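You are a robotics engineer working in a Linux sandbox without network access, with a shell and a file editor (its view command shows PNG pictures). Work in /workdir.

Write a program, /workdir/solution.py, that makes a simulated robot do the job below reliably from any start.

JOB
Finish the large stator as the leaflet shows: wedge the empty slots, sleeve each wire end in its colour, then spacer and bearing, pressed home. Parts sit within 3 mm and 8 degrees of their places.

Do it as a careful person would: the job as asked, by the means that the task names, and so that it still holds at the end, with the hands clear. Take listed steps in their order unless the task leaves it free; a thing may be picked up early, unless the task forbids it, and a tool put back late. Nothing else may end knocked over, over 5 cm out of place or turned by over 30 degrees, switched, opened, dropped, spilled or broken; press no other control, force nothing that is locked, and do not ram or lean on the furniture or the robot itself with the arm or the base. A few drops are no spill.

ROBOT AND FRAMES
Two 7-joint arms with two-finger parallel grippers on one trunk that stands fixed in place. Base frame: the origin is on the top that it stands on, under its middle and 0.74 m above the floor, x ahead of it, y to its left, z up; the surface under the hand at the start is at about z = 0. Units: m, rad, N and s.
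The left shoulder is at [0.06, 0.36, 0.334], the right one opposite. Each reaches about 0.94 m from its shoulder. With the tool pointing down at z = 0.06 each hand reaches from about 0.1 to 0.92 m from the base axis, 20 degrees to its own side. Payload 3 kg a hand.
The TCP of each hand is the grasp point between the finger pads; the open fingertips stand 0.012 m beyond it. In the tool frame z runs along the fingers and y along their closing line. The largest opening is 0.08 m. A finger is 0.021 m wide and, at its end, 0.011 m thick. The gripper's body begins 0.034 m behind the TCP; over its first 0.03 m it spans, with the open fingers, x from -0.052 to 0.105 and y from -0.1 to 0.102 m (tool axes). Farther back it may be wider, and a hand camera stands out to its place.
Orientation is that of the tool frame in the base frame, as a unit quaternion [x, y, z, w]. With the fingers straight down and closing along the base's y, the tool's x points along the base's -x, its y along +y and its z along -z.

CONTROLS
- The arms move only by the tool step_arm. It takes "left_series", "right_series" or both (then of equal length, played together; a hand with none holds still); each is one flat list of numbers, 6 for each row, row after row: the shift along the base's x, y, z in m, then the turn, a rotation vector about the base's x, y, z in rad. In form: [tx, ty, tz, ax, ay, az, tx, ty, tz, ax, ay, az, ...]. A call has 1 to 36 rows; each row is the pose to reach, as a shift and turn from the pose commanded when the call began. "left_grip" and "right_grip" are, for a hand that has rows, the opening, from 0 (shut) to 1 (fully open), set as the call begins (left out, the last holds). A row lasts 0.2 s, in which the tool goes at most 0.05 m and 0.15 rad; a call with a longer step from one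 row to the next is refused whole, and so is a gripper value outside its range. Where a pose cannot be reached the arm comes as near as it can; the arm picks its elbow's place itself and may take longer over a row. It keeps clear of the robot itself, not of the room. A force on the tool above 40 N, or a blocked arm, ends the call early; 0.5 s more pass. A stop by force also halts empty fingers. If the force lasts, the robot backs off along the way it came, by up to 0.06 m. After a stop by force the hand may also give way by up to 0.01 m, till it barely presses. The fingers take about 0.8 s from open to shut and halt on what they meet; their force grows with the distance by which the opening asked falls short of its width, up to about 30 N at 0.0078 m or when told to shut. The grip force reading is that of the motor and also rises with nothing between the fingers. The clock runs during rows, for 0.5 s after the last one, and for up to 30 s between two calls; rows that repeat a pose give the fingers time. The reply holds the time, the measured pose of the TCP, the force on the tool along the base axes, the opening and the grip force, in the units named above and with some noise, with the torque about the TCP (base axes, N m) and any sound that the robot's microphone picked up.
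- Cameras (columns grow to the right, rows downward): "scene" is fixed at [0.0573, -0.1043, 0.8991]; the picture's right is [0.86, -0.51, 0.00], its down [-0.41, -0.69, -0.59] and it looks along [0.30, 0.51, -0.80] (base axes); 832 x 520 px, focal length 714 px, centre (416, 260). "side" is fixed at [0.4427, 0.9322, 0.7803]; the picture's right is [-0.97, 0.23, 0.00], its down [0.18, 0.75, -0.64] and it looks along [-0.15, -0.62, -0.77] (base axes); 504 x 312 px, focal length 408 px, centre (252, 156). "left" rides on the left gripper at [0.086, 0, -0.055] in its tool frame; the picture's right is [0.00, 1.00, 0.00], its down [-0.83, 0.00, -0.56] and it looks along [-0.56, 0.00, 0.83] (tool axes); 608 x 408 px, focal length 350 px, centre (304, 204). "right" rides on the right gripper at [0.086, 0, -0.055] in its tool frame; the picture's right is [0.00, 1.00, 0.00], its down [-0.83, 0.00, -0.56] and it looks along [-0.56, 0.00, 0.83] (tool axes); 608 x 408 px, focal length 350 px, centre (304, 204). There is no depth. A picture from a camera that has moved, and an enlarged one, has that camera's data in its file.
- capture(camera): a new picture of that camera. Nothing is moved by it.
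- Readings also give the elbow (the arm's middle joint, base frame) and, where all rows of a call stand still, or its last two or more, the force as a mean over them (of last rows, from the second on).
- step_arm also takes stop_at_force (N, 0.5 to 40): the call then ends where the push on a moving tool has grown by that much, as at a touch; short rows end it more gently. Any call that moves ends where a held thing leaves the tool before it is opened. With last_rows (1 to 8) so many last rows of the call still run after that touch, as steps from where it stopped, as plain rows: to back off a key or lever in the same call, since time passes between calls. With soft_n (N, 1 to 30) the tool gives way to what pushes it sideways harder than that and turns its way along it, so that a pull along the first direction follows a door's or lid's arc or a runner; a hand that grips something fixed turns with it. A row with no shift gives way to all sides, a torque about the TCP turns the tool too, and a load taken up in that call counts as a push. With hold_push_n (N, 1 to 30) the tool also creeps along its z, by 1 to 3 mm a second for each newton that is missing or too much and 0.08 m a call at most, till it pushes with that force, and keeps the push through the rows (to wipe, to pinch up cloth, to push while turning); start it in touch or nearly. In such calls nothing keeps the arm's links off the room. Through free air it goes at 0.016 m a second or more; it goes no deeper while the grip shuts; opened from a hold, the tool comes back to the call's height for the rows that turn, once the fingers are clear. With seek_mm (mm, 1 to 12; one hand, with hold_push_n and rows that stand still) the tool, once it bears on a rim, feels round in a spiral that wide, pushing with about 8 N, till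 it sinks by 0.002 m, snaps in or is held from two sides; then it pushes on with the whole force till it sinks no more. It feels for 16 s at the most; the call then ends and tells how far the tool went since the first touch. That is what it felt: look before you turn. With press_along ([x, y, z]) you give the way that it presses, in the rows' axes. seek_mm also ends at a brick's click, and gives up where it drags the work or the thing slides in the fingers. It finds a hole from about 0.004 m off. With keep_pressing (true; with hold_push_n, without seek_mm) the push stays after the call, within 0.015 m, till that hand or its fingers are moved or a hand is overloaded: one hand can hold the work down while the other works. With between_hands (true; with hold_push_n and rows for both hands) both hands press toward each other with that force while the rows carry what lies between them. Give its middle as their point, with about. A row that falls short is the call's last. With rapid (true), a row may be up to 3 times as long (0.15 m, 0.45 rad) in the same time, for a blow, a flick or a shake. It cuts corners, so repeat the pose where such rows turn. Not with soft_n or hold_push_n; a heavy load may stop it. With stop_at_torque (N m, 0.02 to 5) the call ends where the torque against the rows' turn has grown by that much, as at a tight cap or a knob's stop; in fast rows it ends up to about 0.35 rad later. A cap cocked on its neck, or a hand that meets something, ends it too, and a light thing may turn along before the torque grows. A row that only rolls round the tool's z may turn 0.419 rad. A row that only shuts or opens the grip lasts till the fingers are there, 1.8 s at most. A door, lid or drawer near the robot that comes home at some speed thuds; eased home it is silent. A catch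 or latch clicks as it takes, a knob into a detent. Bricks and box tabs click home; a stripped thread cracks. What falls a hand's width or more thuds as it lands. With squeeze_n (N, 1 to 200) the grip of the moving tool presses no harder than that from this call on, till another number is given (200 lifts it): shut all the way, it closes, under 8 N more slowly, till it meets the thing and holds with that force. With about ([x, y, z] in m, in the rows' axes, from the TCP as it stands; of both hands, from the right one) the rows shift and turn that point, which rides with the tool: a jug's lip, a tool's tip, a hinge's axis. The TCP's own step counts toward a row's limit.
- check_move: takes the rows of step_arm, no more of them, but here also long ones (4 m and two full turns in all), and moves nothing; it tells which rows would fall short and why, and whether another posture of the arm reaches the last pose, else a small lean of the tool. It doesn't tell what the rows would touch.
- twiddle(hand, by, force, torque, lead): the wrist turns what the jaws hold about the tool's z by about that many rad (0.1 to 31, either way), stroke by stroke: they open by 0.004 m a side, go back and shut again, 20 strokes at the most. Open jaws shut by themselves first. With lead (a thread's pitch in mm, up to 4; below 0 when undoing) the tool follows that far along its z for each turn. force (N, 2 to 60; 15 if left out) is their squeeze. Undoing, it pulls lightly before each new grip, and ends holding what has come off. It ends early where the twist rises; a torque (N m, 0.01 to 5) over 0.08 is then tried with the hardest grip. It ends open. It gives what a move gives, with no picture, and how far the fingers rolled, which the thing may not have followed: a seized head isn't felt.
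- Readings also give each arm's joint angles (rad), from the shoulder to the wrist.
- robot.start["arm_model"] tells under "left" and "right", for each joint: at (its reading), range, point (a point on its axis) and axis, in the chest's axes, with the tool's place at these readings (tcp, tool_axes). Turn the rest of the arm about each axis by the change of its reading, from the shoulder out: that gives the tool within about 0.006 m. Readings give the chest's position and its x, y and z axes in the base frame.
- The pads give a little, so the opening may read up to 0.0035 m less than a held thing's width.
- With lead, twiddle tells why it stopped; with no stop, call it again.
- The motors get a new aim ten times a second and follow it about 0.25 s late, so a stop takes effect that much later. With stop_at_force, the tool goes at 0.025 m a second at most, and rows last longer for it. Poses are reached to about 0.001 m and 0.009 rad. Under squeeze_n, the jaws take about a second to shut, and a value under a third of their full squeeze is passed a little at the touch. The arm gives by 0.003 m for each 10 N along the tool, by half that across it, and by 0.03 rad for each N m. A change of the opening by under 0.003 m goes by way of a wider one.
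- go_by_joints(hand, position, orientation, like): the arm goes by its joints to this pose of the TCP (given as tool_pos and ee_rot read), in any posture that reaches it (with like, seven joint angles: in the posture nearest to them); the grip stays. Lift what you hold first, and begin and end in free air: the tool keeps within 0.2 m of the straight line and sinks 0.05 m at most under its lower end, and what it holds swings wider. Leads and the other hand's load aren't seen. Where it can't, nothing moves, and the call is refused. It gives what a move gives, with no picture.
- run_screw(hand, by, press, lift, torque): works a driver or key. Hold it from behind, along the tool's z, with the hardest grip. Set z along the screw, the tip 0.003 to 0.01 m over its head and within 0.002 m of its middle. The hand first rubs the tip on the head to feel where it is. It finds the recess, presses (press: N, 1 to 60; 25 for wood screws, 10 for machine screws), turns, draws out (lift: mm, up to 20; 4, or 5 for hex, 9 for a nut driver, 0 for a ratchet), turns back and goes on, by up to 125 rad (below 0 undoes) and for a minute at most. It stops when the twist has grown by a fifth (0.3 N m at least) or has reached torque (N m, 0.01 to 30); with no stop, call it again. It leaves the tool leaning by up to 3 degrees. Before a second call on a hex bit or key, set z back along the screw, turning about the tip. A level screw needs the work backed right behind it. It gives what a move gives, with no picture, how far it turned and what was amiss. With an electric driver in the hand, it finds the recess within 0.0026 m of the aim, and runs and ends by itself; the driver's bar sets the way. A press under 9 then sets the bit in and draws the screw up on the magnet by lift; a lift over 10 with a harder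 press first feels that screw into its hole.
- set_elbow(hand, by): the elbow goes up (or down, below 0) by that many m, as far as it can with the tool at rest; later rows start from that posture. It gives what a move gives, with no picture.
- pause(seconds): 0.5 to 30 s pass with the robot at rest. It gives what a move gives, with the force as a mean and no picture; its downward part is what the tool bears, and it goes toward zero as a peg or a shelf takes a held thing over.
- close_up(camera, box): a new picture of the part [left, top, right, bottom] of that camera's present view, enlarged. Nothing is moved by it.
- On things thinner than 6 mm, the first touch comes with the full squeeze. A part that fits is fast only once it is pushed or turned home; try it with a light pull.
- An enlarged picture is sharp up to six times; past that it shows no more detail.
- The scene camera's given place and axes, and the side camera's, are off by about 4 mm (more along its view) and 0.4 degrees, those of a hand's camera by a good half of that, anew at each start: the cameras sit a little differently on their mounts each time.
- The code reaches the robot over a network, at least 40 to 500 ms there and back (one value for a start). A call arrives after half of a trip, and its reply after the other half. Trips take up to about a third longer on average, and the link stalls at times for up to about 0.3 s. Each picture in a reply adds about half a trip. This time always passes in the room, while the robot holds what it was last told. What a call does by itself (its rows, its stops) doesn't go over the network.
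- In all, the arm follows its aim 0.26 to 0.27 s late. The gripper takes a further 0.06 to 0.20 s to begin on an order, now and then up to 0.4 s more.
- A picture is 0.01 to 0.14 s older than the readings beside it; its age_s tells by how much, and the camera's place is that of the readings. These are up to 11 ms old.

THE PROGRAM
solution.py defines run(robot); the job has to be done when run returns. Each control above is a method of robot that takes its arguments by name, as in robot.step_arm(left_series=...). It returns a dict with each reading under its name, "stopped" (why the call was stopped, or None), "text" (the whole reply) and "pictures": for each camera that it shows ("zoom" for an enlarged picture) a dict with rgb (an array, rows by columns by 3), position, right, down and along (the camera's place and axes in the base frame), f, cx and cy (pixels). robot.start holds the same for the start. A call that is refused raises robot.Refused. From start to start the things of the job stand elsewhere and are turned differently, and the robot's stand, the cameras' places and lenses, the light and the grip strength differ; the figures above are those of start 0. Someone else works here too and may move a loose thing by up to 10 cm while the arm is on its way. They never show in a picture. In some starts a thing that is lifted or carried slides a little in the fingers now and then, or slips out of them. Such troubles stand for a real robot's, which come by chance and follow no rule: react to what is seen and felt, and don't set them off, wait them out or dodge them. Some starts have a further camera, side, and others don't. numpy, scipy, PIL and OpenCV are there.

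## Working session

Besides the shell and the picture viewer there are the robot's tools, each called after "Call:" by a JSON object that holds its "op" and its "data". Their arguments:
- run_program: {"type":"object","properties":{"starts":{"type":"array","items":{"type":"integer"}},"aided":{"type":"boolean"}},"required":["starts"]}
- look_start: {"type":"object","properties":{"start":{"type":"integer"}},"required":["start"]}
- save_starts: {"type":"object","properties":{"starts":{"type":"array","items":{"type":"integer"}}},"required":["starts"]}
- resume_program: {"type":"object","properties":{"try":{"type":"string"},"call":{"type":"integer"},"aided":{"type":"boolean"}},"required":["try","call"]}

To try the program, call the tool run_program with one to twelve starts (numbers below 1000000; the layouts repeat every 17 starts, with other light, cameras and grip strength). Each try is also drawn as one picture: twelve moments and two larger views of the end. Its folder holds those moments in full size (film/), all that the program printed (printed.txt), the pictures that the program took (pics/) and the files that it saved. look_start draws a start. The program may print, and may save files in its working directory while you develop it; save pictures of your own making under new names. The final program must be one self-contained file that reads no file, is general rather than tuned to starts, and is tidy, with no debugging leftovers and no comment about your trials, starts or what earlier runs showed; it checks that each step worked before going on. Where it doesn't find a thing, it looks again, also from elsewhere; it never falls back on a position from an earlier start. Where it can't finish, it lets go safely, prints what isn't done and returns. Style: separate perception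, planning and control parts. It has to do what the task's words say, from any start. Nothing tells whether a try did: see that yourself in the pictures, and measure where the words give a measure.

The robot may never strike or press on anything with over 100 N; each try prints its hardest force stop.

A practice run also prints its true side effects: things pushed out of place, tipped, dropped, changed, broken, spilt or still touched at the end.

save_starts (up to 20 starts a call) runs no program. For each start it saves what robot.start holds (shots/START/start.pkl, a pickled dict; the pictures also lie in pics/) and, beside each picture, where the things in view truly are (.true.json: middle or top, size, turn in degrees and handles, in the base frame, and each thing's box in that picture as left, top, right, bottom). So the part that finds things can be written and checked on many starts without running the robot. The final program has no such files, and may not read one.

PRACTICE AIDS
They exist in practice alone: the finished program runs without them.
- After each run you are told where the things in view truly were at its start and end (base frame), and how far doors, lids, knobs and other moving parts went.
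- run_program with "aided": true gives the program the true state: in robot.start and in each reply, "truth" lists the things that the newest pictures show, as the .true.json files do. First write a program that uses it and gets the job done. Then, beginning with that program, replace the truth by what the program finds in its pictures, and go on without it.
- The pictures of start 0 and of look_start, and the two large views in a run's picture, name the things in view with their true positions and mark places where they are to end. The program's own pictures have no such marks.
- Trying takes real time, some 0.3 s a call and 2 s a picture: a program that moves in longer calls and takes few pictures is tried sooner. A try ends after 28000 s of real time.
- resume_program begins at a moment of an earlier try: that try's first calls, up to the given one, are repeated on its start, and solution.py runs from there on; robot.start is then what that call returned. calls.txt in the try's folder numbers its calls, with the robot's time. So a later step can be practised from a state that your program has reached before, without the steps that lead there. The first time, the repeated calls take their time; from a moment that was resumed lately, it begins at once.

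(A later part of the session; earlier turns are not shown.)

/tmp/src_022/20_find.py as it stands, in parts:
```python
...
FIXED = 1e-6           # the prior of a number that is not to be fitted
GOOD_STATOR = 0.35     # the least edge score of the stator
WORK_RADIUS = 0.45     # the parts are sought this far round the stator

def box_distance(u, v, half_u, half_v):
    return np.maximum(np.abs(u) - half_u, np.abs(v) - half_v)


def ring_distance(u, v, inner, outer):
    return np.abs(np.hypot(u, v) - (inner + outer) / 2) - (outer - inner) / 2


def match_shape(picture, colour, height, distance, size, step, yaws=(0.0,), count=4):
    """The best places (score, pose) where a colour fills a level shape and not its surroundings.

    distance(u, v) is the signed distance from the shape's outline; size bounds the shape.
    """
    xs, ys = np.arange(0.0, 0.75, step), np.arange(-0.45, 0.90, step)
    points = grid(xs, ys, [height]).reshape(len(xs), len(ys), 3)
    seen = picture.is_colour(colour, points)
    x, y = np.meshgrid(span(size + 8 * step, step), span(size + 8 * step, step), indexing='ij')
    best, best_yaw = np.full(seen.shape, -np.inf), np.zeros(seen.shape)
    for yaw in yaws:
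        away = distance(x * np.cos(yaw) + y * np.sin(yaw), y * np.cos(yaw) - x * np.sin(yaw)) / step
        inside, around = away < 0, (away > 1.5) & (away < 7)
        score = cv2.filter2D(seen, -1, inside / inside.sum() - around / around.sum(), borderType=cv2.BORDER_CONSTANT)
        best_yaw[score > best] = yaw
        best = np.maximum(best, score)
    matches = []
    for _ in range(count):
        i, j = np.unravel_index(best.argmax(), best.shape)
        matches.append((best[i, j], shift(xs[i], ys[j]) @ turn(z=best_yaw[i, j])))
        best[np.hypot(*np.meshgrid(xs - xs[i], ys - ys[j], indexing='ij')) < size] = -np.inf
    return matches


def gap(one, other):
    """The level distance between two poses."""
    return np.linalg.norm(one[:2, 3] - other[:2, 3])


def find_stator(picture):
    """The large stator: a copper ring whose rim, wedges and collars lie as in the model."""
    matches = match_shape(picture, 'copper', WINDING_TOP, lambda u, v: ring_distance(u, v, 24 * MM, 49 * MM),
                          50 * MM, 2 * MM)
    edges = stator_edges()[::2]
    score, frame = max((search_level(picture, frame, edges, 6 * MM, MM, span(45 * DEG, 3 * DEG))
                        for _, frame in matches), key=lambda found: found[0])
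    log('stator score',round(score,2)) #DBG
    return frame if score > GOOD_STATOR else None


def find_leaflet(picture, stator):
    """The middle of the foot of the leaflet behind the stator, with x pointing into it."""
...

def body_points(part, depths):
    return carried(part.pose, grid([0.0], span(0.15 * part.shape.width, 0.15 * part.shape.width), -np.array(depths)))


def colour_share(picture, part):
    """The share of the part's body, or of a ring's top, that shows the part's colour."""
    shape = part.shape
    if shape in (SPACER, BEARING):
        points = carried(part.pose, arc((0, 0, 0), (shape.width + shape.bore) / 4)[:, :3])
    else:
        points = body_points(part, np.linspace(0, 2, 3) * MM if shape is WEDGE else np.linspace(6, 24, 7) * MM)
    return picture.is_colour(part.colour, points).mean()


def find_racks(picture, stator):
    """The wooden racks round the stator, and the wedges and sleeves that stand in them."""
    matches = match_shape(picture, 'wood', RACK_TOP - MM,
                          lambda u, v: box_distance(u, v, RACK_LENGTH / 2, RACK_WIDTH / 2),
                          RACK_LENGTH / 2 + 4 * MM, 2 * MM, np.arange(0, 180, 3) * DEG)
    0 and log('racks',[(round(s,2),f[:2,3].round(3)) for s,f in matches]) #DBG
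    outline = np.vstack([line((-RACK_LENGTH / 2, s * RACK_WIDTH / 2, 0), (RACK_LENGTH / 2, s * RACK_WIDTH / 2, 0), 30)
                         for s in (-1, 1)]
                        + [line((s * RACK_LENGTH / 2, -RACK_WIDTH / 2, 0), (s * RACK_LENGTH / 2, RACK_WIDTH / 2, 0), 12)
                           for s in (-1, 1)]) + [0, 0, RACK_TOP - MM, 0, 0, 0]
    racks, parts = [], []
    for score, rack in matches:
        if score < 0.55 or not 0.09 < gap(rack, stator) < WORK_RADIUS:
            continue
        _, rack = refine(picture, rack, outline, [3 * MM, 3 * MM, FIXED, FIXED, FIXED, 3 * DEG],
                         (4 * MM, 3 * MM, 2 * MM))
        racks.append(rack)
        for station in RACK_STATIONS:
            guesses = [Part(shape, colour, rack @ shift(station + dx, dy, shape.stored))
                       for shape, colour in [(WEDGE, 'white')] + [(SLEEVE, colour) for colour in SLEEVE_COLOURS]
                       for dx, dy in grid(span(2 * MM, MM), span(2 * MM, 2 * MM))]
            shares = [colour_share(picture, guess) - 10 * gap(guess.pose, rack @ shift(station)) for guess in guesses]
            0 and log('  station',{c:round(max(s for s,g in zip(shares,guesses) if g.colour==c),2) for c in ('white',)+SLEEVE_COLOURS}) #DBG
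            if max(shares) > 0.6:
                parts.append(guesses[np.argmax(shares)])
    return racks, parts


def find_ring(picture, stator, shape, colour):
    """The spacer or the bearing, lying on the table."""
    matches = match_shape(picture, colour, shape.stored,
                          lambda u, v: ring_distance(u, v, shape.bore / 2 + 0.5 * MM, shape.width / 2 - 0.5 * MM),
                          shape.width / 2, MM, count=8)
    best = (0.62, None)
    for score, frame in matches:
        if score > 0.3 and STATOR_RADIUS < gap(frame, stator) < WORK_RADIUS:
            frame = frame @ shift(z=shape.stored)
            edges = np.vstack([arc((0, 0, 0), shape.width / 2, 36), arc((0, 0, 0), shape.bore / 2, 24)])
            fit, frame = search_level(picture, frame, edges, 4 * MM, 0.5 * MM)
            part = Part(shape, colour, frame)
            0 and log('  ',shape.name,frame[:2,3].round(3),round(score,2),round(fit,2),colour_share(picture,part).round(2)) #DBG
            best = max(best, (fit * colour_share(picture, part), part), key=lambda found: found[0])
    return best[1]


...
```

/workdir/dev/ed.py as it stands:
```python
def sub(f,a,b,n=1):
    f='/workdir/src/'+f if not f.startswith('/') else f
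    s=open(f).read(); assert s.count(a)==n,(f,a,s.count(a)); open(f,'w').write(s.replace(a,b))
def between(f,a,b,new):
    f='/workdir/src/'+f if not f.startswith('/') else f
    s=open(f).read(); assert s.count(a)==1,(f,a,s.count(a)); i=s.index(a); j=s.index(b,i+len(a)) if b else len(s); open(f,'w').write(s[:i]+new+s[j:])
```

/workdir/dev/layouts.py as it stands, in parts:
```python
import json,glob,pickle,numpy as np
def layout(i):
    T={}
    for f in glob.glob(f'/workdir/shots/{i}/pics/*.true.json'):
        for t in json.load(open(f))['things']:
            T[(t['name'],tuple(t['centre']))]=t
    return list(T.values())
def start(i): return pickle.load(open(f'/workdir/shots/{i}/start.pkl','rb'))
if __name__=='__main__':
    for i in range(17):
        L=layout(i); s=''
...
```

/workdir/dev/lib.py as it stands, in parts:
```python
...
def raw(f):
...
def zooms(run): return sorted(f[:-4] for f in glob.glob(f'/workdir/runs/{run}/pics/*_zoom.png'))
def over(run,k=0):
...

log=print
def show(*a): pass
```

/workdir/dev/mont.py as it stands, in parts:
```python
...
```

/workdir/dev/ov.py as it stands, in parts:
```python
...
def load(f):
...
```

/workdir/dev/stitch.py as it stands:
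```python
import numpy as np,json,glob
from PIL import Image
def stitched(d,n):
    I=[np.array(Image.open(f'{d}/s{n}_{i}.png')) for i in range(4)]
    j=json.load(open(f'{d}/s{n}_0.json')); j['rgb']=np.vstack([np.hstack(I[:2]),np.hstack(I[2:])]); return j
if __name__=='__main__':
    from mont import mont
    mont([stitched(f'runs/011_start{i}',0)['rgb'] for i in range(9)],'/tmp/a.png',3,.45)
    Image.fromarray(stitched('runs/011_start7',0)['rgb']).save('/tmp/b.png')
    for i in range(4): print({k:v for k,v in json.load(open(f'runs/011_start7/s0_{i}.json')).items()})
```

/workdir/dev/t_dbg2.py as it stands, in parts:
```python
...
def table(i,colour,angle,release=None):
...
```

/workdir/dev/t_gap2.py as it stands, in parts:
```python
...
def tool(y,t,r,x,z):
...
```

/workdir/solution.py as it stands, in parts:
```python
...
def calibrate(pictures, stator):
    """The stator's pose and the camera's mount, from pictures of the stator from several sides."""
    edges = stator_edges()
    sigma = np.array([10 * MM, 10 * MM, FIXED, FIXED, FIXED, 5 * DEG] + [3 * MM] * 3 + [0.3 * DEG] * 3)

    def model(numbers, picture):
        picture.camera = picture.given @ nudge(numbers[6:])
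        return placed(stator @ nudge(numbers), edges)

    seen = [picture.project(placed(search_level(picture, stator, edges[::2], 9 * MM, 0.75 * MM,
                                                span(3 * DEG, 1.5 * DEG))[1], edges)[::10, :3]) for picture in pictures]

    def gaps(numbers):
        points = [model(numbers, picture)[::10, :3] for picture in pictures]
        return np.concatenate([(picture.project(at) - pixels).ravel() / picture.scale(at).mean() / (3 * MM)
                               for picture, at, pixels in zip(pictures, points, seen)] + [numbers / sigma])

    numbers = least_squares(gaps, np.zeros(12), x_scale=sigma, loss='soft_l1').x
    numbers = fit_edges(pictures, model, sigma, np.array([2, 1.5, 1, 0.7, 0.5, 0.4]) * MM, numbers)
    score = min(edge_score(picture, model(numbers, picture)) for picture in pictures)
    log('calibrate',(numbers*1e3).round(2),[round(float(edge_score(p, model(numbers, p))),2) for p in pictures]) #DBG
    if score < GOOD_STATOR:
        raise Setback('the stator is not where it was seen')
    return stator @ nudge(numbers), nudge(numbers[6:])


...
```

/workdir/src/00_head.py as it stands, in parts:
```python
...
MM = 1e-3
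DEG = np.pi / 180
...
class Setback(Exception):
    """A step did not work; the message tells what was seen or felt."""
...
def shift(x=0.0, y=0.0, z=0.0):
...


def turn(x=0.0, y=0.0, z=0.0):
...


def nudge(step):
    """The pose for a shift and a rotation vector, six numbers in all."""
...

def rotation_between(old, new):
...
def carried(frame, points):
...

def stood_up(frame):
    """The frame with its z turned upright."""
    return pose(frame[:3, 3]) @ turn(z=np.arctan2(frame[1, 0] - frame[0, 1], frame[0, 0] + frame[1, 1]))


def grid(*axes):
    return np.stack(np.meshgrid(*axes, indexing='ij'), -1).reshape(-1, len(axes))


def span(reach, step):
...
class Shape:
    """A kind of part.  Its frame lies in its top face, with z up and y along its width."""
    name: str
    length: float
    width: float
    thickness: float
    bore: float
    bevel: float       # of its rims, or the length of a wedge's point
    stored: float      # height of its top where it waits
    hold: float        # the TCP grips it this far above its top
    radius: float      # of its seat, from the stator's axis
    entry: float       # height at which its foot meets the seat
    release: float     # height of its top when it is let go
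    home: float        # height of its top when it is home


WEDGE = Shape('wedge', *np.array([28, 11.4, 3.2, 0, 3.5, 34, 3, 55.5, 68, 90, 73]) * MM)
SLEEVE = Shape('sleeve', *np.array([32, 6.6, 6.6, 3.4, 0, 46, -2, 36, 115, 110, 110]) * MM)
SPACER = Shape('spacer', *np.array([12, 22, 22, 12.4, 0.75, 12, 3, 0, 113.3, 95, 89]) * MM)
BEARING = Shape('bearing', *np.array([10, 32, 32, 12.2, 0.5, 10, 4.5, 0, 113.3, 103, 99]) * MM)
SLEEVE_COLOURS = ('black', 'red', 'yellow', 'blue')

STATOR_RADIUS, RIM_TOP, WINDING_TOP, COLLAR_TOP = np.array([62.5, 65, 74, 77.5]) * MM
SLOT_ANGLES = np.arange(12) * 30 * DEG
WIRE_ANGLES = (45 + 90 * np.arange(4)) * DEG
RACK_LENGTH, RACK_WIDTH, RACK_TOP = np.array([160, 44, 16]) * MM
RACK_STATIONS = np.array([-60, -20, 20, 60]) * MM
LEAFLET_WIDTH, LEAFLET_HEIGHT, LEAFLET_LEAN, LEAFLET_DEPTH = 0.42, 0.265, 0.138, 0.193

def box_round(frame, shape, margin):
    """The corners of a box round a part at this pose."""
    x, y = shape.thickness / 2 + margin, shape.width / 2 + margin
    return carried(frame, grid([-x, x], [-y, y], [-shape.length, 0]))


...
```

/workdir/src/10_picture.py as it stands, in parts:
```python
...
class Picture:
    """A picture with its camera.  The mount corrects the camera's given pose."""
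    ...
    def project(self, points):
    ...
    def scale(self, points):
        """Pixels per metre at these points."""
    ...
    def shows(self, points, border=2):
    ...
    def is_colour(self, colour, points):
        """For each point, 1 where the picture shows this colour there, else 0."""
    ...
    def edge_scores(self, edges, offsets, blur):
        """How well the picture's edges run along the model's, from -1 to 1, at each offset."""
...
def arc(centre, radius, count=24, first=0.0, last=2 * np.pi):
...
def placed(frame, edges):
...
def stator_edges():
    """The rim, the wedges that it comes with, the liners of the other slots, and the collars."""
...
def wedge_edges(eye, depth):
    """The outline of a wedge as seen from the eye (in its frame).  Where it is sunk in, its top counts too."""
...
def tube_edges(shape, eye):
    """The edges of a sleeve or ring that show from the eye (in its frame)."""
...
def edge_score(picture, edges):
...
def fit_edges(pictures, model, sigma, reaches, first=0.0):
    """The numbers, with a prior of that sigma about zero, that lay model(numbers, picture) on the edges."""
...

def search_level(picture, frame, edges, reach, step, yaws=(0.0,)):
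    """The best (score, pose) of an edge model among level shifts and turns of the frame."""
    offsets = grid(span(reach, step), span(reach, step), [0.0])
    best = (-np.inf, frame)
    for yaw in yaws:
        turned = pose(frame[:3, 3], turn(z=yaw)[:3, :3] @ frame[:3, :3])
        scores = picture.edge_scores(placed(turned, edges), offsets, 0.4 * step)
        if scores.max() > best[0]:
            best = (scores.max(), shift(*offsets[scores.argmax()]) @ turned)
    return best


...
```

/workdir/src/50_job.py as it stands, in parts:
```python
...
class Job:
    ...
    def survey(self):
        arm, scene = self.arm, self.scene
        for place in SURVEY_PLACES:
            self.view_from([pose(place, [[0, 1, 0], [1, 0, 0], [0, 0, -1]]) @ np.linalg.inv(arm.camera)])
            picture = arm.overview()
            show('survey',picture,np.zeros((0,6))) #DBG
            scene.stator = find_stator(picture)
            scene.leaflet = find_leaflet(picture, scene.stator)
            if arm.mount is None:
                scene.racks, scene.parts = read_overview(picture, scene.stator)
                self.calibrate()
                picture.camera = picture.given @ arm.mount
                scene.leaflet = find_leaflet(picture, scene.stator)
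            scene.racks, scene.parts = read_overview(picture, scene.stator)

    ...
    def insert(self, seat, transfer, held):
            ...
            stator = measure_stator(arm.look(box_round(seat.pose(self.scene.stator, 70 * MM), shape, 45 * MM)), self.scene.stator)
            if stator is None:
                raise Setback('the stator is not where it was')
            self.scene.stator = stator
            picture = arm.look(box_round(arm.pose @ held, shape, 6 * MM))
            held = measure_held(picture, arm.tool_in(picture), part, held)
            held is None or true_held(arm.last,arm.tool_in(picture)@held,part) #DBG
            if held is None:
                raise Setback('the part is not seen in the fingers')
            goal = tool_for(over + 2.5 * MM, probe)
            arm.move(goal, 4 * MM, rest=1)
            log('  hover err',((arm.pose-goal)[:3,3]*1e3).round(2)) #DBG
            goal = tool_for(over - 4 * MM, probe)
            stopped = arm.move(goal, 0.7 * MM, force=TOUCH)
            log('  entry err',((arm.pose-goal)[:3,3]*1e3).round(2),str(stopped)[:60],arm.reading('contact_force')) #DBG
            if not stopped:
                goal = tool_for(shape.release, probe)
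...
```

View /workdir/start0/pics/000_scene.png

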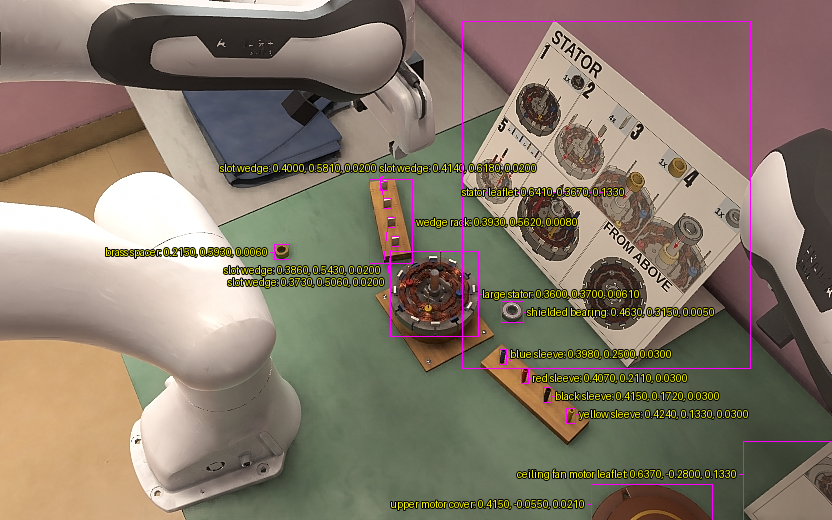

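```bash
cd /workdir; cp -r src old/src_026
cat > /tmp/e1.py <<'E'
exec(open('/workdir/dev/ed.py').read())
f='00_head.py'
between(f,'def stood_up(frame):','def grid(*axes):','')
between(f,'''    stored: float      # height''','SLEEVE_COLOURS =','''    stored: float      # height of its top where it waits
    hold: float        # the TCP grips it this far above its top
    radius: float      # of its seat, from the stator's axis
    entry: float       # height at which its foot meets the seat
    caught: float      # with its foot this far in, the seat guides it
    release: float     # height of its top when it is let go
    home: float        # height of its top when it is home
    straddle: float    # opening of the fingertips that press it home


WEDGE = Shape('wedge', *np.array([28, 11.4, 3.2, 0, 3.5, 34, 3, 55.5, 68, 4.5, 90, 73, 0]) * MM)
SLEEVE = Shape('sleeve', *np.array([32, 6.6, 6.6, 3.4, 0, 46, -2, 36, 115, 8, 110, 110, 4.5]) * MM)
SPACER = Shape('spacer', *np.array([12, 22, 22, 12.4, 0.75, 12, 3, 0, 113.3, 1.2, 95, 89, 16]) * MM)
BEARING = Shape('bearing', *np.array([10, 32, 32, 12.2, 0.5, 10, 4.5, 0, 113.3, 1.2, 103, 99, 16]) * MM)
RINGS = (SPACER, BEARING)
''')
sub(f,'RACK_LENGTH, RACK_WIDTH, RACK_TOP = np.array([160, 44, 16]) * MM','''NEST_DEPTH, NEST_WIDTH, NEST_TOP = np.array([114, 148, 10]) * MM
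RACK_LENGTH, RACK_WIDTH, RACK_TOP, PEG_TOP = np.array([160, 44, 16, 28]) * MM''')
between(f,'def box_round(frame',None,'''def box_round(frame, shape, margin=0.0):
    """The corners of a box round a part at this pose."""
    x, y = shape.thickness / 2 + margin, shape.width / 2 + margin
    return carried(frame, grid([-x, x], [-y, y], [-shape.length - margin, margin]))


def box_distance(u, v, half_u, half_v):
    return np.maximum(np.abs(u) - half_u, np.abs(v) - half_v)


def gap(one, other):
    """The level distance between two poses."""
    return np.linalg.norm(one[:2, 3] - other[:2, 3])


@dataclass(eq=False)
class Part:
    shape: Shape
    colour: str
    pose: np.ndarray

    @property
    def upright(self):
        return abs(self.pose[2, 2]) > 0.7

    @property
    def middle(self):
        return self.pose @ shift(z=-self.shape.length / 2)


@dataclass(eq=False)
class Seat:
    """A place on the stator that wants a part.  It is 'empty', or the part is 'on' it, or 'home'."""
    shape: Shape
    colour: str
    angle: float
    state: str = 'empty'

    def pose(self, stator, top):
        return stator @ turn(z=self.angle) @ shift(self.shape.radius, 0, top)

    def __str__(self):
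        if self.shape is WEDGE:
            return f'wedge at {self.angle / DEG:.0f} degrees'
        return f'{self.colour} {self.shape.name}'


@dataclass
class Scene:
    """What is known of the table.  The frames of stator, leaflet and racks lie in its top."""
    stator: np.ndarray = None
    leaflet: np.ndarray = None
    racks: list = field(default_factory=list)
    parts: list = field(default_factory=list)
    seats: list = field(default_factory=list)

    def ground(self, points):
        """The height of the table, nest, rack or stator under these points."""
        x, y, _ = np.moveaxis(carried(np.linalg.inv(self.stator), points), -1, 0)
        height = NEST_TOP * (box_distance(x, y, NEST_DEPTH / 2, NEST_WIDTH / 2) < 0)
        for rack in self.racks:
            u, v, _ = np.moveaxis(carried(np.linalg.inv(rack), points), -1, 0)
            height = np.where(box_distance(u, v, RACK_LENGTH / 2, RACK_WIDTH / 2) < 0, RACK_TOP, height)
        return np.where(np.hypot(x, y) < STATOR_RADIUS, WINDING_TOP, height)


''')
f='10_picture.py'
between(f,'def search_level(',None,'''# Views map pictures to the edges, in a thing's own frame, that each should show of it.

def best(candidates):
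    """Of (score, thing) pairs, the one with the highest score."""
    return max(candidates, key=lambda candidate: candidate[0])


def search_shifts(views, frame, offsets, blur):
    """The best (score, pose) among these shifts of the frame."""
    scores = np.mean([picture.edge_scores(placed(frame, edges), offsets, blur) for picture, edges in views.items()], 0)
    return scores.max(), shift(*offsets[scores.argmax()]) @ frame


def search_level(views, frame, reach, step, yaws=(0.0,)):
    """The best (score, pose) among level shifts and turns of the frame."""
    offsets = grid(span(reach, step), span(reach, step), [0.0])
    return best(search_shifts(views, yawed(frame, yaw), offsets, 0.4 * step) for yaw in yaws)


def refine(views, frame, sigma, reaches=(1.2 * MM, 0.8 * MM, 0.5 * MM, 0.4 * MM)):
    """The (score, pose) after a fit with these priors: for shifts in the base's axes, and turns in the frame's."""
    def moved(numbers):
        return shift(*numbers[:3]) @ frame @ turn(*numbers[3:])

    fitted = moved(fit_edges(list(views), lambda numbers, picture: placed(moved(numbers), views[picture]), sigma, reaches))
    return np.mean([edge_score(picture, placed(fitted, edges)) for picture, edges in views.items()]), fitted


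''')
sub('00_head.py','def grid(*axes):','''def yawed(frame, yaw):
    """The frame turned about the upright through its origin."""
    return pose(frame[:3, 3], turn(z=yaw)[:3, :3] @ frame[:3, :3])


def grid(*axes):''')
f='20_find.py'
between(f,'def box_distance(','def ring_distance(','')
between(f,'def gap(one','def find_stator(','')
sub(f,'''def match_shape(picture, colour, height, distance, size, step, yaws=(0.0,), count=4):
    """The best places (score, pose) where a colour fills a level shape and not its surroundings.

    distance(u, v) is the signed distance from the shape's outline; size bounds the shape.
    """
    xs, ys = np.arange(0.0, 0.75, step), np.arange(-0.45, 0.90, step)
    points = grid(xs, ys, [height]).reshape(len(xs), len(ys), 3)
    seen = picture.is_colour(colour, points)
''','''def match_shape(picture, colour, height, distance, size, step, yaws=(0.0,), count=4, scene=None):
    """The best places (score, pose) where a colour fills a level shape and not its surroundings.

    distance(u, v) is the signed distance from the shape's outline; size bounds the shape.
    With a scene, the height is that over its ground, and only the table round the stator counts.
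    """
    xs, ys = np.arange(0.0, 0.75, step), np.arange(-0.45, 0.90, step)
    points = grid(xs, ys, [height]).reshape(len(xs), len(ys), 3)
    if scene is not None:
        points[..., 2] += scene.ground(points)
    seen = picture.is_colour(colour, points)
''')
sub(f,'''    best, best_yaw = np.full(seen.shape, -np.inf), np.zeros(seen.shape)
''','''    scores, best_yaw = np.full(seen.shape, -np.inf), np.zeros(seen.shape)
''')
sub(f,'''        best_yaw[score > best] = yaw
        best = np.maximum(best, score)
    matches = []
    for _ in range(count):
        i, j = np.unravel_index(best.argmax(), best.shape)
        matches.append((best[i, j], shift(xs[i], ys[j]) @ turn(z=best_yaw[i, j])))
        best[np.hypot(*np.meshgrid(xs - xs[i], ys - ys[j], indexing='ij')) < size] = -np.inf
    return matches
''','''        best_yaw[score > scores] = yaw
        scores = np.maximum(scores, score)
    if scene is not None:
        scores[np.linalg.norm(points[..., :2] - scene.stator[:2, 3], axis=-1) > WORK_RADIUS] = -np.inf
        if scene.leaflet is not None:
            u, v, _ = np.moveaxis(carried(np.linalg.inv(scene.leaflet), points), -1, 0)
            scores[(u > 0) & (np.abs(v) < LEAFLET_WIDTH / 2)] = -np.inf
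    matches = []
    for _ in range(count):
        i, j = np.unravel_index(scores.argmax(), scores.shape)
        matches.append((scores[i, j], shift(xs[i], ys[j], points[i, j, 2] - height) @ turn(z=best_yaw[i, j])))
        scores[np.hypot(*np.meshgrid(xs - xs[i], ys - ys[j], indexing='ij')) < size] = -np.inf
    return matches
''')
sub(f,'''    edges = stator_edges()[::2]
    score, frame = max((search_level(picture, frame, edges, 6 * MM, MM, span(45 * DEG, 3 * DEG))
                        for _, frame in matches), key=lambda found: found[0])
''','''    views = {picture: stator_edges()[::2]}
    score, frame = best(search_level(views, frame, 6 * MM, MM, span(45 * DEG, 3 * DEG)) for _, frame in matches)
''')
between(f,'def body_points(','def find_racks(','''def colour_share(picture, part):
    """The share of the part's body, or of its top if it is a ring or a standing wedge, that shows its colour."""
    shape = part.shape
    if shape in RINGS:
        points = arc((0, 0, 0), (shape.width + shape.bore) / 4)[:, :3]
    else:
        depths = np.linspace(0, 2, 3) * MM if shape is WEDGE and part.upright else np.linspace(6, 24, 7) * MM
        points = grid([0.0], span(0.15 * shape.width, 0.15 * shape.width), -depths)
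    return picture.is_colour(part.colour, carried(part.pose, points)).mean()


''')
sub(f,'''        _, rack = refine(picture, rack, outline, [3 * MM, 3 * MM, FIXED, FIXED, FIXED, 3 * DEG],''','''        _, rack = refine({picture: outline}, rack, [3 * MM, 3 * MM, FIXED, FIXED, FIXED, 3 * DEG],''')
between(f,'def find_ring(',None,'''def guess_flat(picture, scene, shape, colour):
    """Guesses at where a ring lies flat."""
    matches = match_shape(picture, colour, shape.length,
                          lambda u, v: ring_distance(u, v, shape.bore / 2 + 0.5 * MM, shape.width / 2 - 0.5 * MM),
                          shape.width / 2, MM, count=8, scene=scene)
    return [Part(shape, colour, frame @ shift(z=shape.length)) for score, frame in matches if score > 0.3]


def guess_lying(picture, scene, shape, colour):
    """Guesses at where a part lies on its side."""
    matches = match_shape(picture, colour, shape.thickness / 2,
                          lambda u, v: box_distance(u, v, shape.length / 2, shape.width / 2),
                          max(shape.length, shape.width) / 2 + 2 * MM, MM, np.arange(0, 180, 10) * DEG, 5, scene)
    log('  lying?',colour,[(round(s,2),f[:3,3].round(3)) for s,f in matches]) #DBG
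    on_its_side = shift(shape.length / 2, 0, shape.thickness / 2) @ turn(y=np.pi / 2)
    return [Part(shape, colour, frame @ on_its_side) for score, frame in matches if score > 0.25]


def find_ring(picture, scene, shape, colour):
    """The spacer or the bearing, if it lies flat on the bare table."""
    views = {picture: np.vstack([arc((0, 0, 0), shape.width / 2, 36), arc((0, 0, 0), shape.bore / 2, 24)])}
    candidates = [(0.62, None)]
    for part in guess_flat(picture, scene, shape, colour):
        score, part.pose = search_level(views, part.pose, 4 * MM, 0.5 * MM)
        if not scene.ground(carried(part.pose, views[picture][:, :3])).any():
            candidates.append((score * colour_share(picture, part), part))
    return best(candidates)[1]


def read_overview(picture, scene):
    """Put the leaflet, the racks and the waiting parts that a picture from above shows into the scene."""
    leaflet = find_leaflet(picture, scene.stator)
    scene.leaflet = scene.leaflet if leaflet is None else leaflet
    scene.racks, scene.parts = find_racks(picture, scene.stator)
    rings = [find_ring(picture, scene, SPACER, 'brass'), find_ring(picture, scene, BEARING, 'steel')]
    scene.parts += [ring for ring in rings if ring]


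''')
E
python3 /tmp/e1.py
cat > src/25_measure.py <<'E'
def calibrate(pictures, stator):
    """The stator's pose and the camera's mount, from pictures of the stator from several sides."""
    edges = stator_edges()
    stator = shift(z=-stator[2, 3]) @ stator
    sigma = np.array([10 * MM, 10 * MM, FIXED, FIXED, FIXED, 5 * DEG] + [3 * MM] * 3 + [0.3 * DEG] * 3)

    def model(numbers, picture):
        picture.camera = picture.given @ nudge(numbers[6:])
        return placed(stator @ nudge(numbers), edges)

    rough = [search_level({picture: edges[::2]}, stator, 9 * MM, 0.75 * MM, span(3 * DEG, 1.5 * DEG))[1]
             for picture in pictures]
    seen = [picture.project(carried(frame, edges[::10, :3])) for picture, frame in zip(pictures, rough)]

    def gaps(numbers):
        points = [model(numbers, picture)[::10, :3] for picture in pictures]
        return np.concatenate([(picture.project(at) - pixels).ravel() / picture.scale(at).mean() / (3 * MM)
                               for picture, at, pixels in zip(pictures, points, seen)] + [numbers / sigma])

    numbers = least_squares(gaps, np.zeros(12), x_scale=sigma, loss='soft_l1').x
    numbers = fit_edges(pictures, model, sigma, np.array([2, 1.5, 1, 0.7, 0.5, 0.4]) * MM, numbers)
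    score = min(edge_score(picture, model(numbers, picture)) for picture in pictures)
    log('calibrate',(numbers*1e3).round(2),[round(float(edge_score(p, model(numbers, p))),2) for p in pictures]) #DBG
    if score < GOOD_STATOR:
        raise Setback('the stator is not where it was seen')
    return stator @ nudge(numbers), nudge(numbers[6:])


def measure_stator(picture, stator):
    """The stator's pose from close by."""
    edges = stator_edges()
    edges = edges[picture.shows(placed(stator, edges)[:, :3], 8)]
    if len(edges) < 40:
        raise Setback('the stator is out of view')
    _, frame = search_level({picture: edges[::2]}, stator, 6 * MM, 0.75 * MM, span(4 * DEG, 2 * DEG))
    score, frame = refine({picture: edges}, frame, [MM, MM, 0.5 * MM, FIXED, FIXED, DEG])
    log('  stator',round(score,2),((frame-stator)[:3,3]*1e3).round(2),round(frame[2,3]*1e3,2),(rotation_between(stator,frame)/DEG).round(2)[2]) #DBG
    show('stator',picture,placed(frame,edges)) #DBG
    if score < GOOD_STATOR:
        raise Setback('the stator is not where it was seen')
    return frame


def views_of(pictures, shape, frame, depth=WEDGE.length):
    """The edges that a part at this pose would show in each picture.  A wedge shows down to that depth."""
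    eyes = {picture: carried(np.linalg.inv(frame), picture.camera[:3, 3]) for picture in pictures}
    return {picture: wedge_edges(eye, depth) if shape is WEDGE else tube_edges(shape, eye)
            for picture, eye in eyes.items()}


def measure_part(pictures, part):
    """The pose of a part that is about to be gripped.  With a second picture its height is measured too."""
    shape, frame, first = part.shape, part.pose, len(pictures) == 1
    depth = WEDGE.stored - RACK_TOP if part.upright else WEDGE.length
    if first:
        yaws = span(6 * DEG, 3 * DEG) if shape is WEDGE or not part.upright else (0.0,)
        _, frame = search_level(views_of(pictures, shape, frame, depth), frame, 7 * MM, 0.35 * MM, yaws)
    if part.upright:
        turns = [FIXED] * 3 if shape in RINGS else [DEG, DEG, 2 * DEG if shape is WEDGE else FIXED]
    else:
        turns = [2 * DEG, FIXED, FIXED]
    score, frame = refine(views_of(pictures, shape, frame, depth), frame, [MM, MM, 0.05 * MM if first else MM] + turns)
    share = colour_share(pictures[0], Part(shape, part.colour, frame))
    log('  part',part.colour,round(score,2),round(share,2),((frame-part.pose)[:3,3]*1e3).round(2),(rotation_between(part.pose,frame)/DEG).round(2)) #DBG
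    show('part',pictures[-1],placed(frame,views_of(pictures,shape,frame,depth)[pictures[-1]])) #DBG
    if score < 0.35 or share < 0.5:
        raise Setback('the part is not where it was seen')
    return frame


def measure_loose(pictures, guess):
    """The (score, part) that fits best near a guess.

    It may be turned, or lie end for end.  With several pictures, it may also lean, or lie nearer or
    farther along the first picture's line of sight.
    """
    shape, middle = guess.shape, guess.middle
    if len(pictures) == 1:
        offsets, leans = grid(span(7 * MM, MM), span(7 * MM, MM), [0.0]), [0.0]
    else:
        sight = middle[:3, 3] - pictures[0].camera[:3, 3]
        offsets = grid(span(3 * MM, MM), span(3 * MM, MM), span(21 * MM, 1.5 * MM))
        offsets[:, :2] += offsets[:, 2:] * sight[:2] / sight[2]
        leans = span(36 * DEG, 12 * DEG)
    yaws = np.arange(0, 180, 30) * DEG if guess.upright else span(15 * DEG, 5 * DEG)

    def fitted(flip):
        trials = [yawed(middle, yaw) @ turn(y=lean + flip) @ shift(z=shape.length / 2) for yaw in yaws for lean in leans]
        _, frame = best(search_shifts(views_of(pictures, shape, trial), trial, offsets, 0.4 * MM) for trial in trials)
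        give = FIXED if len(pictures) == 1 else 1
        sigma = [2 * MM, 2 * MM, 2 * MM * give, 4 * DEG, 6 * DEG * give, 6 * DEG * give if shape is WEDGE else FIXED]
        return refine(views_of(pictures, shape, frame), frame, sigma, np.array([1.5, 1.2, 0.8, 0.6, 0.4]) * MM)

    fits = [fitted(flip) for flip in (0, np.pi)[:1 + (shape is WEDGE)]]
    score, frame = best(fits)
    part = Part(shape, guess.colour, frame)
    share = np.mean([colour_share(picture, part) for picture in pictures])
    log('  loose',len(pictures),guess.colour,[round(s,2) for s,_ in fits],round(share,2),part.middle[:3,3].round(4),'axis',frame[:3,2].round(2),'y',frame[:3,1].round(2)) #DBG
    [show('loose',p,placed(frame,e)) for p,e in views_of(pictures,shape,frame).items()] #DBG
    part.pose = levelled(part.middle) @ shift(z=shape.length / 2)
    return score * share, part


def levelled(frame):
    """The frame with whichever of its axes is nearly upright set quite upright."""
    axis = frame[:3, np.abs(frame[2, :3]).argmax()]
    error = np.cross(axis * np.sign(axis[2]), [0, 0, 1])
    return pose(frame[:3, 3], turn(*error)[:3, :3] @ frame[:3, :3]) if np.linalg.norm(error) < 7 * DEG else frame


def measure_held(picture, tool, part, held, opening):
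    """How a part that sat like this in the tool sits there now.

    Between the fingers it can slide along its length, and swing about the line between the pads.
    """
    shape = part.shape
    pivot = shift(*carried(held, np.array([0, 0, -min(5 * MM, shape.length / 2)])))

    def moved(slide, swing, aside=0.0, lean=0.0):
        return pivot @ shift(y=aside) @ turn(lean, swing) @ np.linalg.inv(pivot) @ held @ shift(z=slide)

    def edges_at(trial):
        edges = views_of([picture], shape, tool @ trial)[picture]
        _, y, z = carried(trial, edges[:, :3]).T
        return edges[(z > 18 * MM) | (np.abs(y) < opening / 2 - 0.4 * MM)]      # the pads hide the rest

    def fitted(slide, swing):
        edges = edges_at(moved(slide, swing))
        step = fit_edges([picture], lambda numbers, _: placed(tool @ moved(*numbers + [slide, swing, 0, 0]), edges),
                         [0.3 * MM, 2 * DEG, 0.4 * MM, 0.5 * DEG], np.array([1.0, 0.8, 0.6, 0.4]) * MM)
        found = moved(*step + [slide, swing, 0, 0])
        return edge_score(picture, placed(tool @ found, edges)), found

    slides, trials = span(8 * MM, 0.4 * MM), []
    for swing in span(40 * DEG, DEG):
        frame = tool @ moved(0, swing)
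        scores = picture.edge_scores(placed(frame, edges_at(moved(0, swing))), slides[:, None] * frame[:3, 2], 0.2 * MM)
        trials.append((scores.max(), (slides[scores.argmax()], swing)))
    unchanged, changed = fitted(0.0, 0.0), fitted(*best(trials)[1])
    score, found = best([unchanged, (changed[0] - 0.1, changed[1])])
    log('  held',part.colour,*[(round(s,2),((f-held)[:3,3]*1e3).round(2),(rotation_between(held,f)/DEG).round(1)) for s,f in(unchanged,changed)]) #DBG
    show('held',picture,placed(tool@found,edges_at(found))) #DBG
    if score < 0.2:
        raise Setback('the part is not seen in the fingers')
    return found


def find_seats(pictures, stator):
    """The seats in the order of the job, with each wire's colour read from its collar."""
    def share(colour, angle):
        points = carried(stator @ turn(z=angle), arc((SLEEVE.radius, 0, COLLAR_TOP), 4 * MM)[:, :3])
        return sum(picture.is_colour(colour, points).mean() for picture in pictures)

    shares = {colour: [share(colour, angle) for angle in WIRE_ANGLES] for colour in SLEEVE_COLOURS}
    log('collars',{c:np.round(s,1).tolist() for c,s in shares.items()}) #DBG
    colours = max(permutations(SLEEVE_COLOURS), key=lambda order: sum(shares[c][k] for k, c in enumerate(order)))
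    return ([Seat(WEDGE, 'white', angle) for angle in SLOT_ANGLES[::3]]
            + [Seat(SLEEVE, colour, angle) for colour, angle in zip(colours, WIRE_ANGLES)]
            + [Seat(SPACER, 'brass', 0.0), Seat(BEARING, 'steel', 0.0)])


def seat_scores(pictures, stator, seat):
    shape, candidates = seat.shape, []
    for rise in np.arange(0, shape.entry + shape.length - shape.home - MM, 0.5 * MM):
        part = Part(shape, seat.colour, seat.pose(stator, shape.home + rise))
        views = views_of(pictures, shape, part.pose, min(shape.home + rise - shape.entry, WEDGE.length))
        score = search_shifts(views, part.pose, grid(span(0.6 * MM, 0.3 * MM), span(0.6 * MM, 0.3 * MM), [0.0]), 0.15 * MM)[0]
        candidates.append((score, np.mean([colour_share(picture, part) for picture in pictures]), rise))
    return np.array(candidates)


E
cat > dev/t_seat.py <<'E'
exec(open('/workdir/dev/lib.py').read())
import re
run=sys.argv[1]; L=open(f'/workdir/runs/{run}/log.txt').read()
Z=zooms(run); D=sorted(glob.glob(f'/workdir/runs/{run}/d*_*.jpg'))
print(len(Z),len(D)); print([d.split('_')[-1][:-4] for d in D])
print(json.load(open(Z[5]+'.json')))
E
python3 dev/t_seat.py 026_start23; head -30 runs/026_start23/calls.txt | cut -c1-160
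```

```text
66 63
['survey', 'calib', 'calib', 'calib', 'calib', 'part', 'stator', 'held', 'done', 'part', 'stator', 'held', 'done', 'calib', 'calib', 'calib', 'calib', 'part', 'stator', 'held', 'done', 'part', 'stator', 'held', 'done', 'part', 'stator', 'held', 'stator', 'held', 'stator', 'held', 'done', 'part', 'stator', 'held', 'stator', 'held', 'stator', 'held', 'done', 'part', 'stator', 'held', 'done', 'part', 'stator', 'held', 'stator', 'held', 'stator', 'held', 'done', 'part', 'stator', 'held', 'stator', 'held', 'done', 'part', 'stator', 'held', 'done']
{'position': [0.4297, 0.1232, 0.2386], 'right': [0.0025, -1.0, -0.0016], 'down': [-0.8256, -0.0029, 0.5643], 'along': [-0.5643, -0.0001, -0.8256], 'f': 666.4, 'cx': 303.0, 'cy': 245.9, 'age_s': 0.098}
1 1.1 s step_arm
2 2.5 s step_arm
3 5.5 s go_by_joints
4 7.3 s go_by_joints
5 9.7 s go_by_joints
6 10.8 s step_arm
7 11.0 s close_up
8 11.4 s close_up
9 11.8 s close_up
10 12.1 s close_up
11 19.2 s go_by_joints
12 20.4 s step_arm
13 20.6 s close_up
14 25.4 s go_by_joints
15 26.6 s step_arm
16 26.8 s close_up
17 33.7 s go_by_joints
18 34.9 s step_arm
19 35.1 s close_up
20 39.5 s go_by_joints
21 40.7 s step_arm
22 40.9 s close_up
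23 59.4 s step_arm
24 62.4 s go_by_joints
25 62.6 s check_move
26 64.8 s step_arm
27 65.0 s close_up
28 66.7 s step_arm
29 68.8 s step_arm
30 70.1 s step_arm
```

```bash
cd /workdir; cat > dev/t_seat.py <<'E'
exec(open('/workdir/dev/lib.py').read())
_log=log; log=lambda *a:None
run=sys.argv[1]; lay=int(run.split('start')[1])%17
Z=zooms(run); N=['survey']*3+[d.split('_')[-1][:-4] for d in sorted(glob.glob(f'/workdir/runs/{run}/d*_*.jpg'))]
ov=over(run); st=find_stator(ov); k=4; done=0
order=[2,0,1,3,4,5,6,7,8,9]
def rep(tag,P,st):
    s=''
    for j,seat in enumerate(seats):
        if j==8 and done>9: continue
        S=seat_scores(P,st,seat); b=(S[:,0]*S[:,1]).argmax(); f=j in order[:done]
        s+=' %s%.2f/%.1f@%.0f'%('*' if f else ' ',S[b,0],S[b,1],S[b,2]*1e3)
    print(tag,s)
while k<len(N):
    if N[k]=='calib':
        P=[Picture(raw(z),cast=ov.cast) for z in Z[k:k+4]]; st,mount=calibrate(P,st); k+=4
        log=_log; seats=find_seats(P,st); log=lambda *a:None
        rep('CAL ',P,st); continue
    if N[k]=='done':
        done+=1; p=Picture(raw(Z[k]),mount,ov.cast)
        try: s2=measure_stator(p,st)
        except Setback as e: print(e); s2=st
        rep('done',[p],s2)
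    if N[k]=='stator' and N[k-1]=='part':
        p=Picture(raw(Z[k]),mount,ov.cast); st=measure_stator(p,st); rep('stat',[p],st)
    k+=1
E
python3 dev/t_seat.py 026_start23;python3 dev/t_seat.py 026_start26
```

```text
collars {'black': [2.299999952316284, 0.0, 0.0, 0.0], 'red': [0.0, 3.799999952316284, 0.0, 0.0], 'yellow': [0.0, 0.0, 3.9000000953674316, 0.0], 'blue': [0.0, 0.0, 0.0, 3.700000047683716]}
CAL    0.15/0.6@0  0.21/0.7@3  0.16/0.6@10  0.06/0.6@0  0.06/0.0@24  0.06/0.1@36  -0.01/0.0@4  0.02/0.0@3  0.09/0.1@10  0.24/0.4@14
stat   0.00/0.0@0  0.00/0.0@0  0.25/1.0@14  0.01/0.0@0  0.00/0.0@0  -0.00/0.0@0  0.06/0.0@0  0.00/0.0@0  0.00/0.0@0  0.00/0.0@0
done   0.00/0.0@0  0.00/0.0@0 *0.93/1.0@0  0.00/0.0@0  0.00/0.0@0  0.00/0.0@0  0.00/0.0@0  0.00/0.0@0  0.00/0.0@0  0.00/0.0@0
stat   0.32/1.0@2  0.00/0.0@0 *0.00/0.0@0  0.00/0.0@0  -0.03/0.0@0  0.00/0.0@0  0.00/0.0@0  -0.09/0.0@10  0.12/0.0@0  0.04/0.2@18
done  *0.76/1.0@0  0.00/0.0@0 *0.00/0.0@0  0.00/0.0@0  -0.03/0.0@0  0.00/0.0@0  0.00/0.0@0  0.00/0.0@0  0.00/0.0@0  0.00/0.0@0
collars {'black': [2.0999999046325684, 0.0, 0.0, 0.0], 'red': [0.0, 3.9000000953674316, 0.0, 0.0], 'yellow': [0.0, 0.0, 3.0, 0.0], 'blue': [0.0, 0.0, 0.0, 3.700000047683716]}
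CAL   *0.78/1.0@0  0.04/0.8@10 *0.77/1.0@0  0.29/0.8@0  -0.12/0.0@0  0.03/0.0@22  0.06/0.2@0  0.00/0.0@0  0.12/0.0@4  0.17/0.2@14
stat  *0.00/0.0@0  0.24/0.9@22 *0.00/0.0@0  0.00/0.0@0  -0.11/0.0@0  0.01/0.0@20  0.00/0.0@0  0.00/0.0@0  0.05/0.0@0  0.24/0.0@14
done  *0.00/0.0@0 *0.89/1.0@0 *0.00/0.0@0  0.00/0.0@0  -0.06/0.0@0  -0.11/0.0@6  0.00/0.0@0  0.00/0.0@0  0.00/0.0@0  0.04/0.0@0
stat  *0.00/0.0@0 *0.00/0.0@0 *0.00/0.0@0  0.12/1.0@10  0.00/0.0@0  0.00/0.0@0  0.02/0.0@0  0.02/0.0@0  0.00/0.0@0  0.00/0.0@0
done  *0.00/0.0@0 *0.00/0.0@0 *0.00/0.0@0 *0.91/1.0@0  0.00/0.0@0  0.00/0.0@0  0.00/0.0@0  0.00/0.0@0  0.00/0.0@0  0.00/0.0@0
stat  *0.68/1.0@0 *0.78/1.0@1 *0.85/1.0@0 *0.00/0.0@0  0.02/0.2@34  -0.05/0.0@0  -0.01/0.0@2  0.05/0.0@0  0.16/0.0@0  0.12/0.4@0
done  *0.77/1.0@2 *0.88/1.0@1 *0.00/0.0@0 *0.00/0.0@0 *0.44/1.0@0  -0.05/0.0@2  0.00/0.0@0  0.00/0.0@0  0.19/0.0@3  0.14/0.5@1
stat  *0.81/1.0@2 *0.79/1.0@0 *0.84/1.0@0 *0.00/0.0@0 *0.55/1.0@0  0.04/0.2@32  0.16/0.1@1  0.10/0.0@0  0.18/0.2@6  0.11/0.3@0
done  *0.00/0.0@0 *0.85/1.0@0 *0.83/1.0@0 *0.00/0.0@0 *0.36/1.0@0 *0.44/1.0@0  0.00/0.0@0  0.00/0.0@0  0.10/0.2@14  0.26/0.2@12
stat  *0.34/0.3@0 *0.00/0.0@0 *0.83/1.0@0 *0.85/1.0@2 *0.00/0.0@0 *0.06/0.0@0  0.11/0.5@30  0.10/0.0@0  0.07/0.3@1  0.03/0.0@0
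done  *0.08/0.2@0 *0.00/0.0@0 *0.88/1.0@0 *0.87/1.0@2 *0.00/0.0@0 *0.11/0.0@1 *0.58/1.0@0  -0.01/0.0@0  0.12/0.1@2  -0.07/0.0@8
stat  *0.66/1.0@1 *0.00/0.0@0 *0.82/1.0@0 *0.84/1.0@0 *0.05/0.0@0 *0.15/0.1@0 *0.52/1.0@0  0.07/0.2@32  0.04/0.0@6  0.00/0.0@2
done  *0.68/1.0@0 *0.00/0.0@0 *0.00/0.0@0 *0.82/1.0@1 *0.11/0.1@0 *0.18/0.3@0 *0.28/0.9@0 *0.49/1.0@0  0.08/0.0@0  0.02/0.3@0
stat  *0.00/0.0@0 *0.79/1.0@0 *0.91/1.0@2 *0.81/1.0@0 *0.25/0.7@0 *0.61/1.0@0 *0.59/1.0@0 *0.20/0.7@0  0.06/0.3@23  0.07/0.2@4
done  *0.00/0.0@0 *0.00/0.0@0 *0.00/0.0@0 *0.00/0.0@0 *0.17/0.4@0 *0.71/1.0@0 *0.65/1.0@0 *0.16/0.4@0 *0.61/0.5@0  0.28/0.2@14
stat  *0.00/0.0@0 *0.80/1.0@0 *0.90/1.0@0 *0.73/1.0@1 *0.25/0.7@0 *0.57/1.0@0 *0.57/1.0@0 *0.21/0.7@0 *0.56/0.4@0  0.09/0.2@2
done  *0.51/1.0@0 *0.55/1.0@0 *0.00/0.0@0 *0.49/0.9@0 *0.32/1.0@1 *0.65/1.0@1 *0.67/1.0@0 *0.31/1.0@0 *0.66/0.7@0
collars {'black': [2.799999952316284, 0.0, 0.0, 0.0], 'red': [0.0, 3.9000000953674316, 0.0, 0.0], 'yellow': [0.0, 0.0, 3.799999952316284, 0.0], 'blue': [0.0, 0.0, 0.0, 3.799999952316284]}
CAL    0.21/0.4@2  0.13/0.7@0  0.17/0.7@10  0.26/0.4@2  0.05/0.0@5  0.09/0.2@0  0.03/0.0@12  0.04/0.0@0  0.17/0.0@10  0.27/0.3@13
stat   0.00/0.0@0  0.00/0.0@0  0.40/1.0@15  0.00/0.0@0  0.00/0.0@0  -0.00/0.0@0  0.01/0.0@0  0.00/0.0@0  0.00/0.0@0  0.00/0.0@0
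done   0.00/0.0@0  0.00/0.0@0 *0.97/1.0@2  0.00/0.0@0  0.00/0.0@0  0.00/0.0@0  0.00/0.0@0  0.00/0.0@0  0.00/0.0@0  0.00/0.0@0
stat   0.16/1.0@16  0.05/0.0@0 *0.00/0.0@0  0.05/0.0@0  -0.07/0.0@0  0.00/0.0@0  0.00/0.0@0  -0.04/0.0@1  0.08/0.0@0  0.15/0.5@10
done  *0.90/1.0@0  0.00/0.0@0 *0.00/0.0@0  0.00/0.0@0  -0.04/0.0@0  0.00/0.0@0  0.00/0.0@0  -0.06/0.0@7  0.00/0.0@0  0.00/0.0@0
stat  *0.00/0.0@0  0.10/1.0@22 *0.00/0.0@0  0.00/0.0@0  -0.02/0.0@0  -0.18/0.0@9  0.00/0.0@0  0.00/0.0@0  0.03/0.0@0  0.08/0.2@16
done  *0.00/0.0@0 *0.79/1.0@0 *0.00/0.0@0  0.00/0.0@0  -0.06/0.0@0  -0.08/0.0@20  0.00/0.0@0  0.00/0.0@0  0.00/0.0@0  0.00/0.0@0
stat  *0.64/1.0@0 *0.00/0.0@0 *0.64/1.0@0  0.52/1.0@22  0.00/0.0@0  0.00/0.0@0  0.02/0.0@10  0.07/0.0@0  0.24/0.3@2  0.10/0.4@12
done  *0.00/0.0@0 *0.00/0.0@0 *0.00/0.0@0 *0.89/1.0@2  0.00/0.0@0  0.00/0.0@0  0.00/0.0@0  0.00/0.0@0  0.00/0.0@0  0.00/0.0@0
stat  *0.89/1.0@0 *0.78/1.0@0 *0.70/1.0@0 *0.69/1.0@0  0.15/0.6@36  0.02/0.0@0  -0.17/0.0@0  -0.03/0.0@0  0.03/0.1@23  0.09/0.2@13
done  *0.90/1.0@0 *0.89/1.0@0 *0.00/0.0@0 *0.00/0.0@0 *0.46/1.0@0  0.03/0.0@0  0.00/0.0@0  0.09/0.0@0  0.05/0.0@0  0.01/0.2@22
stat  *0.00/0.0@0 *0.82/1.0@0 *0.72/1.0@0 *0.79/1.0@0 *0.38/1.0@0  0.14/0.6@36  -0.16/0.0@0  -0.06/0.0@0  0.03/0.1@10  0.14/0.2@14
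done  *0.00/0.0@0 *0.87/1.0@0 *0.85/1.0@0 *0.00/0.0@0 *0.18/0.1@34 *0.63/1.0@0  -0.05/0.0@0  0.00/0.0@0  0.10/0.1@6  0.08/0.4@2
stat  *0.00/0.0@0 *0.82/1.0@0 *0.73/1.0@0 *0.84/1.0@0 *0.35/1.0@0 *0.61/1.0@0  0.09/0.6@36  0.15/0.0@0  0.03/0.1@28  0.08/0.3@1
done  *0.00/0.0@0 *0.00/0.0@0 *0.87/1.0@0 *0.87/1.0@0 *0.00/0.0@0 *0.36/0.8@0 *0.64/1.0@0  -0.00/0.0@0  0.09/0.2@8  0.15/0.3@0
stat  *0.81/1.0@0 *0.26/0.0@0 *0.72/1.0@0 *0.82/1.0@0 *0.49/1.0@0 *0.47/0.9@0 *0.64/1.0@0  0.06/0.6@36  0.07/0.0@18  0.11/0.2@8
done  *0.87/1.0@0 *0.08/0.3@8 *0.59/0.8@0 *0.90/1.0@0 *0.46/1.0@0 *0.07/0.0@0 *0.28/0.7@0 *0.60/1.0@0  0.04/0.0@0  0.03/0.1@7
stat  *0.90/1.0@0 *0.84/1.0@0 *0.01/0.0@0 *0.86/1.0@0 *0.39/1.0@0 *0.19/0.4@0 *0.21/0.4@0 *0.55/1.0@0  0.08/0.0@0  0.05/0.2@0
done  *0.00/0.0@0 *0.00/0.0@0 *0.00/0.0@0 *0.00/0.0@0 *0.45/1.0@0 *0.21/0.4@0 *0.24/0.5@0 *0.63/1.0@1 *0.57/0.6@0  0.20/0.3@2
stat  *0.41/1.0@0 *0.81/1.0@0 *0.85/1.0@3 *0.88/1.0@1 *0.22/1.0@1 *0.65/1.0@0 *0.71/1.0@0 *0.17/0.2@0 *0.62/0.4@0  0.12/0.4@14
done  *0.05/0.0@0 *0.76/1.0@1 *0.00/0.0@0 *0.84/1.0@1 *0.46/1.0@0 *0.68/1.0@0 *0.72/1.0@1 *0.56/1.0@0 *0.66/1.0@2
```

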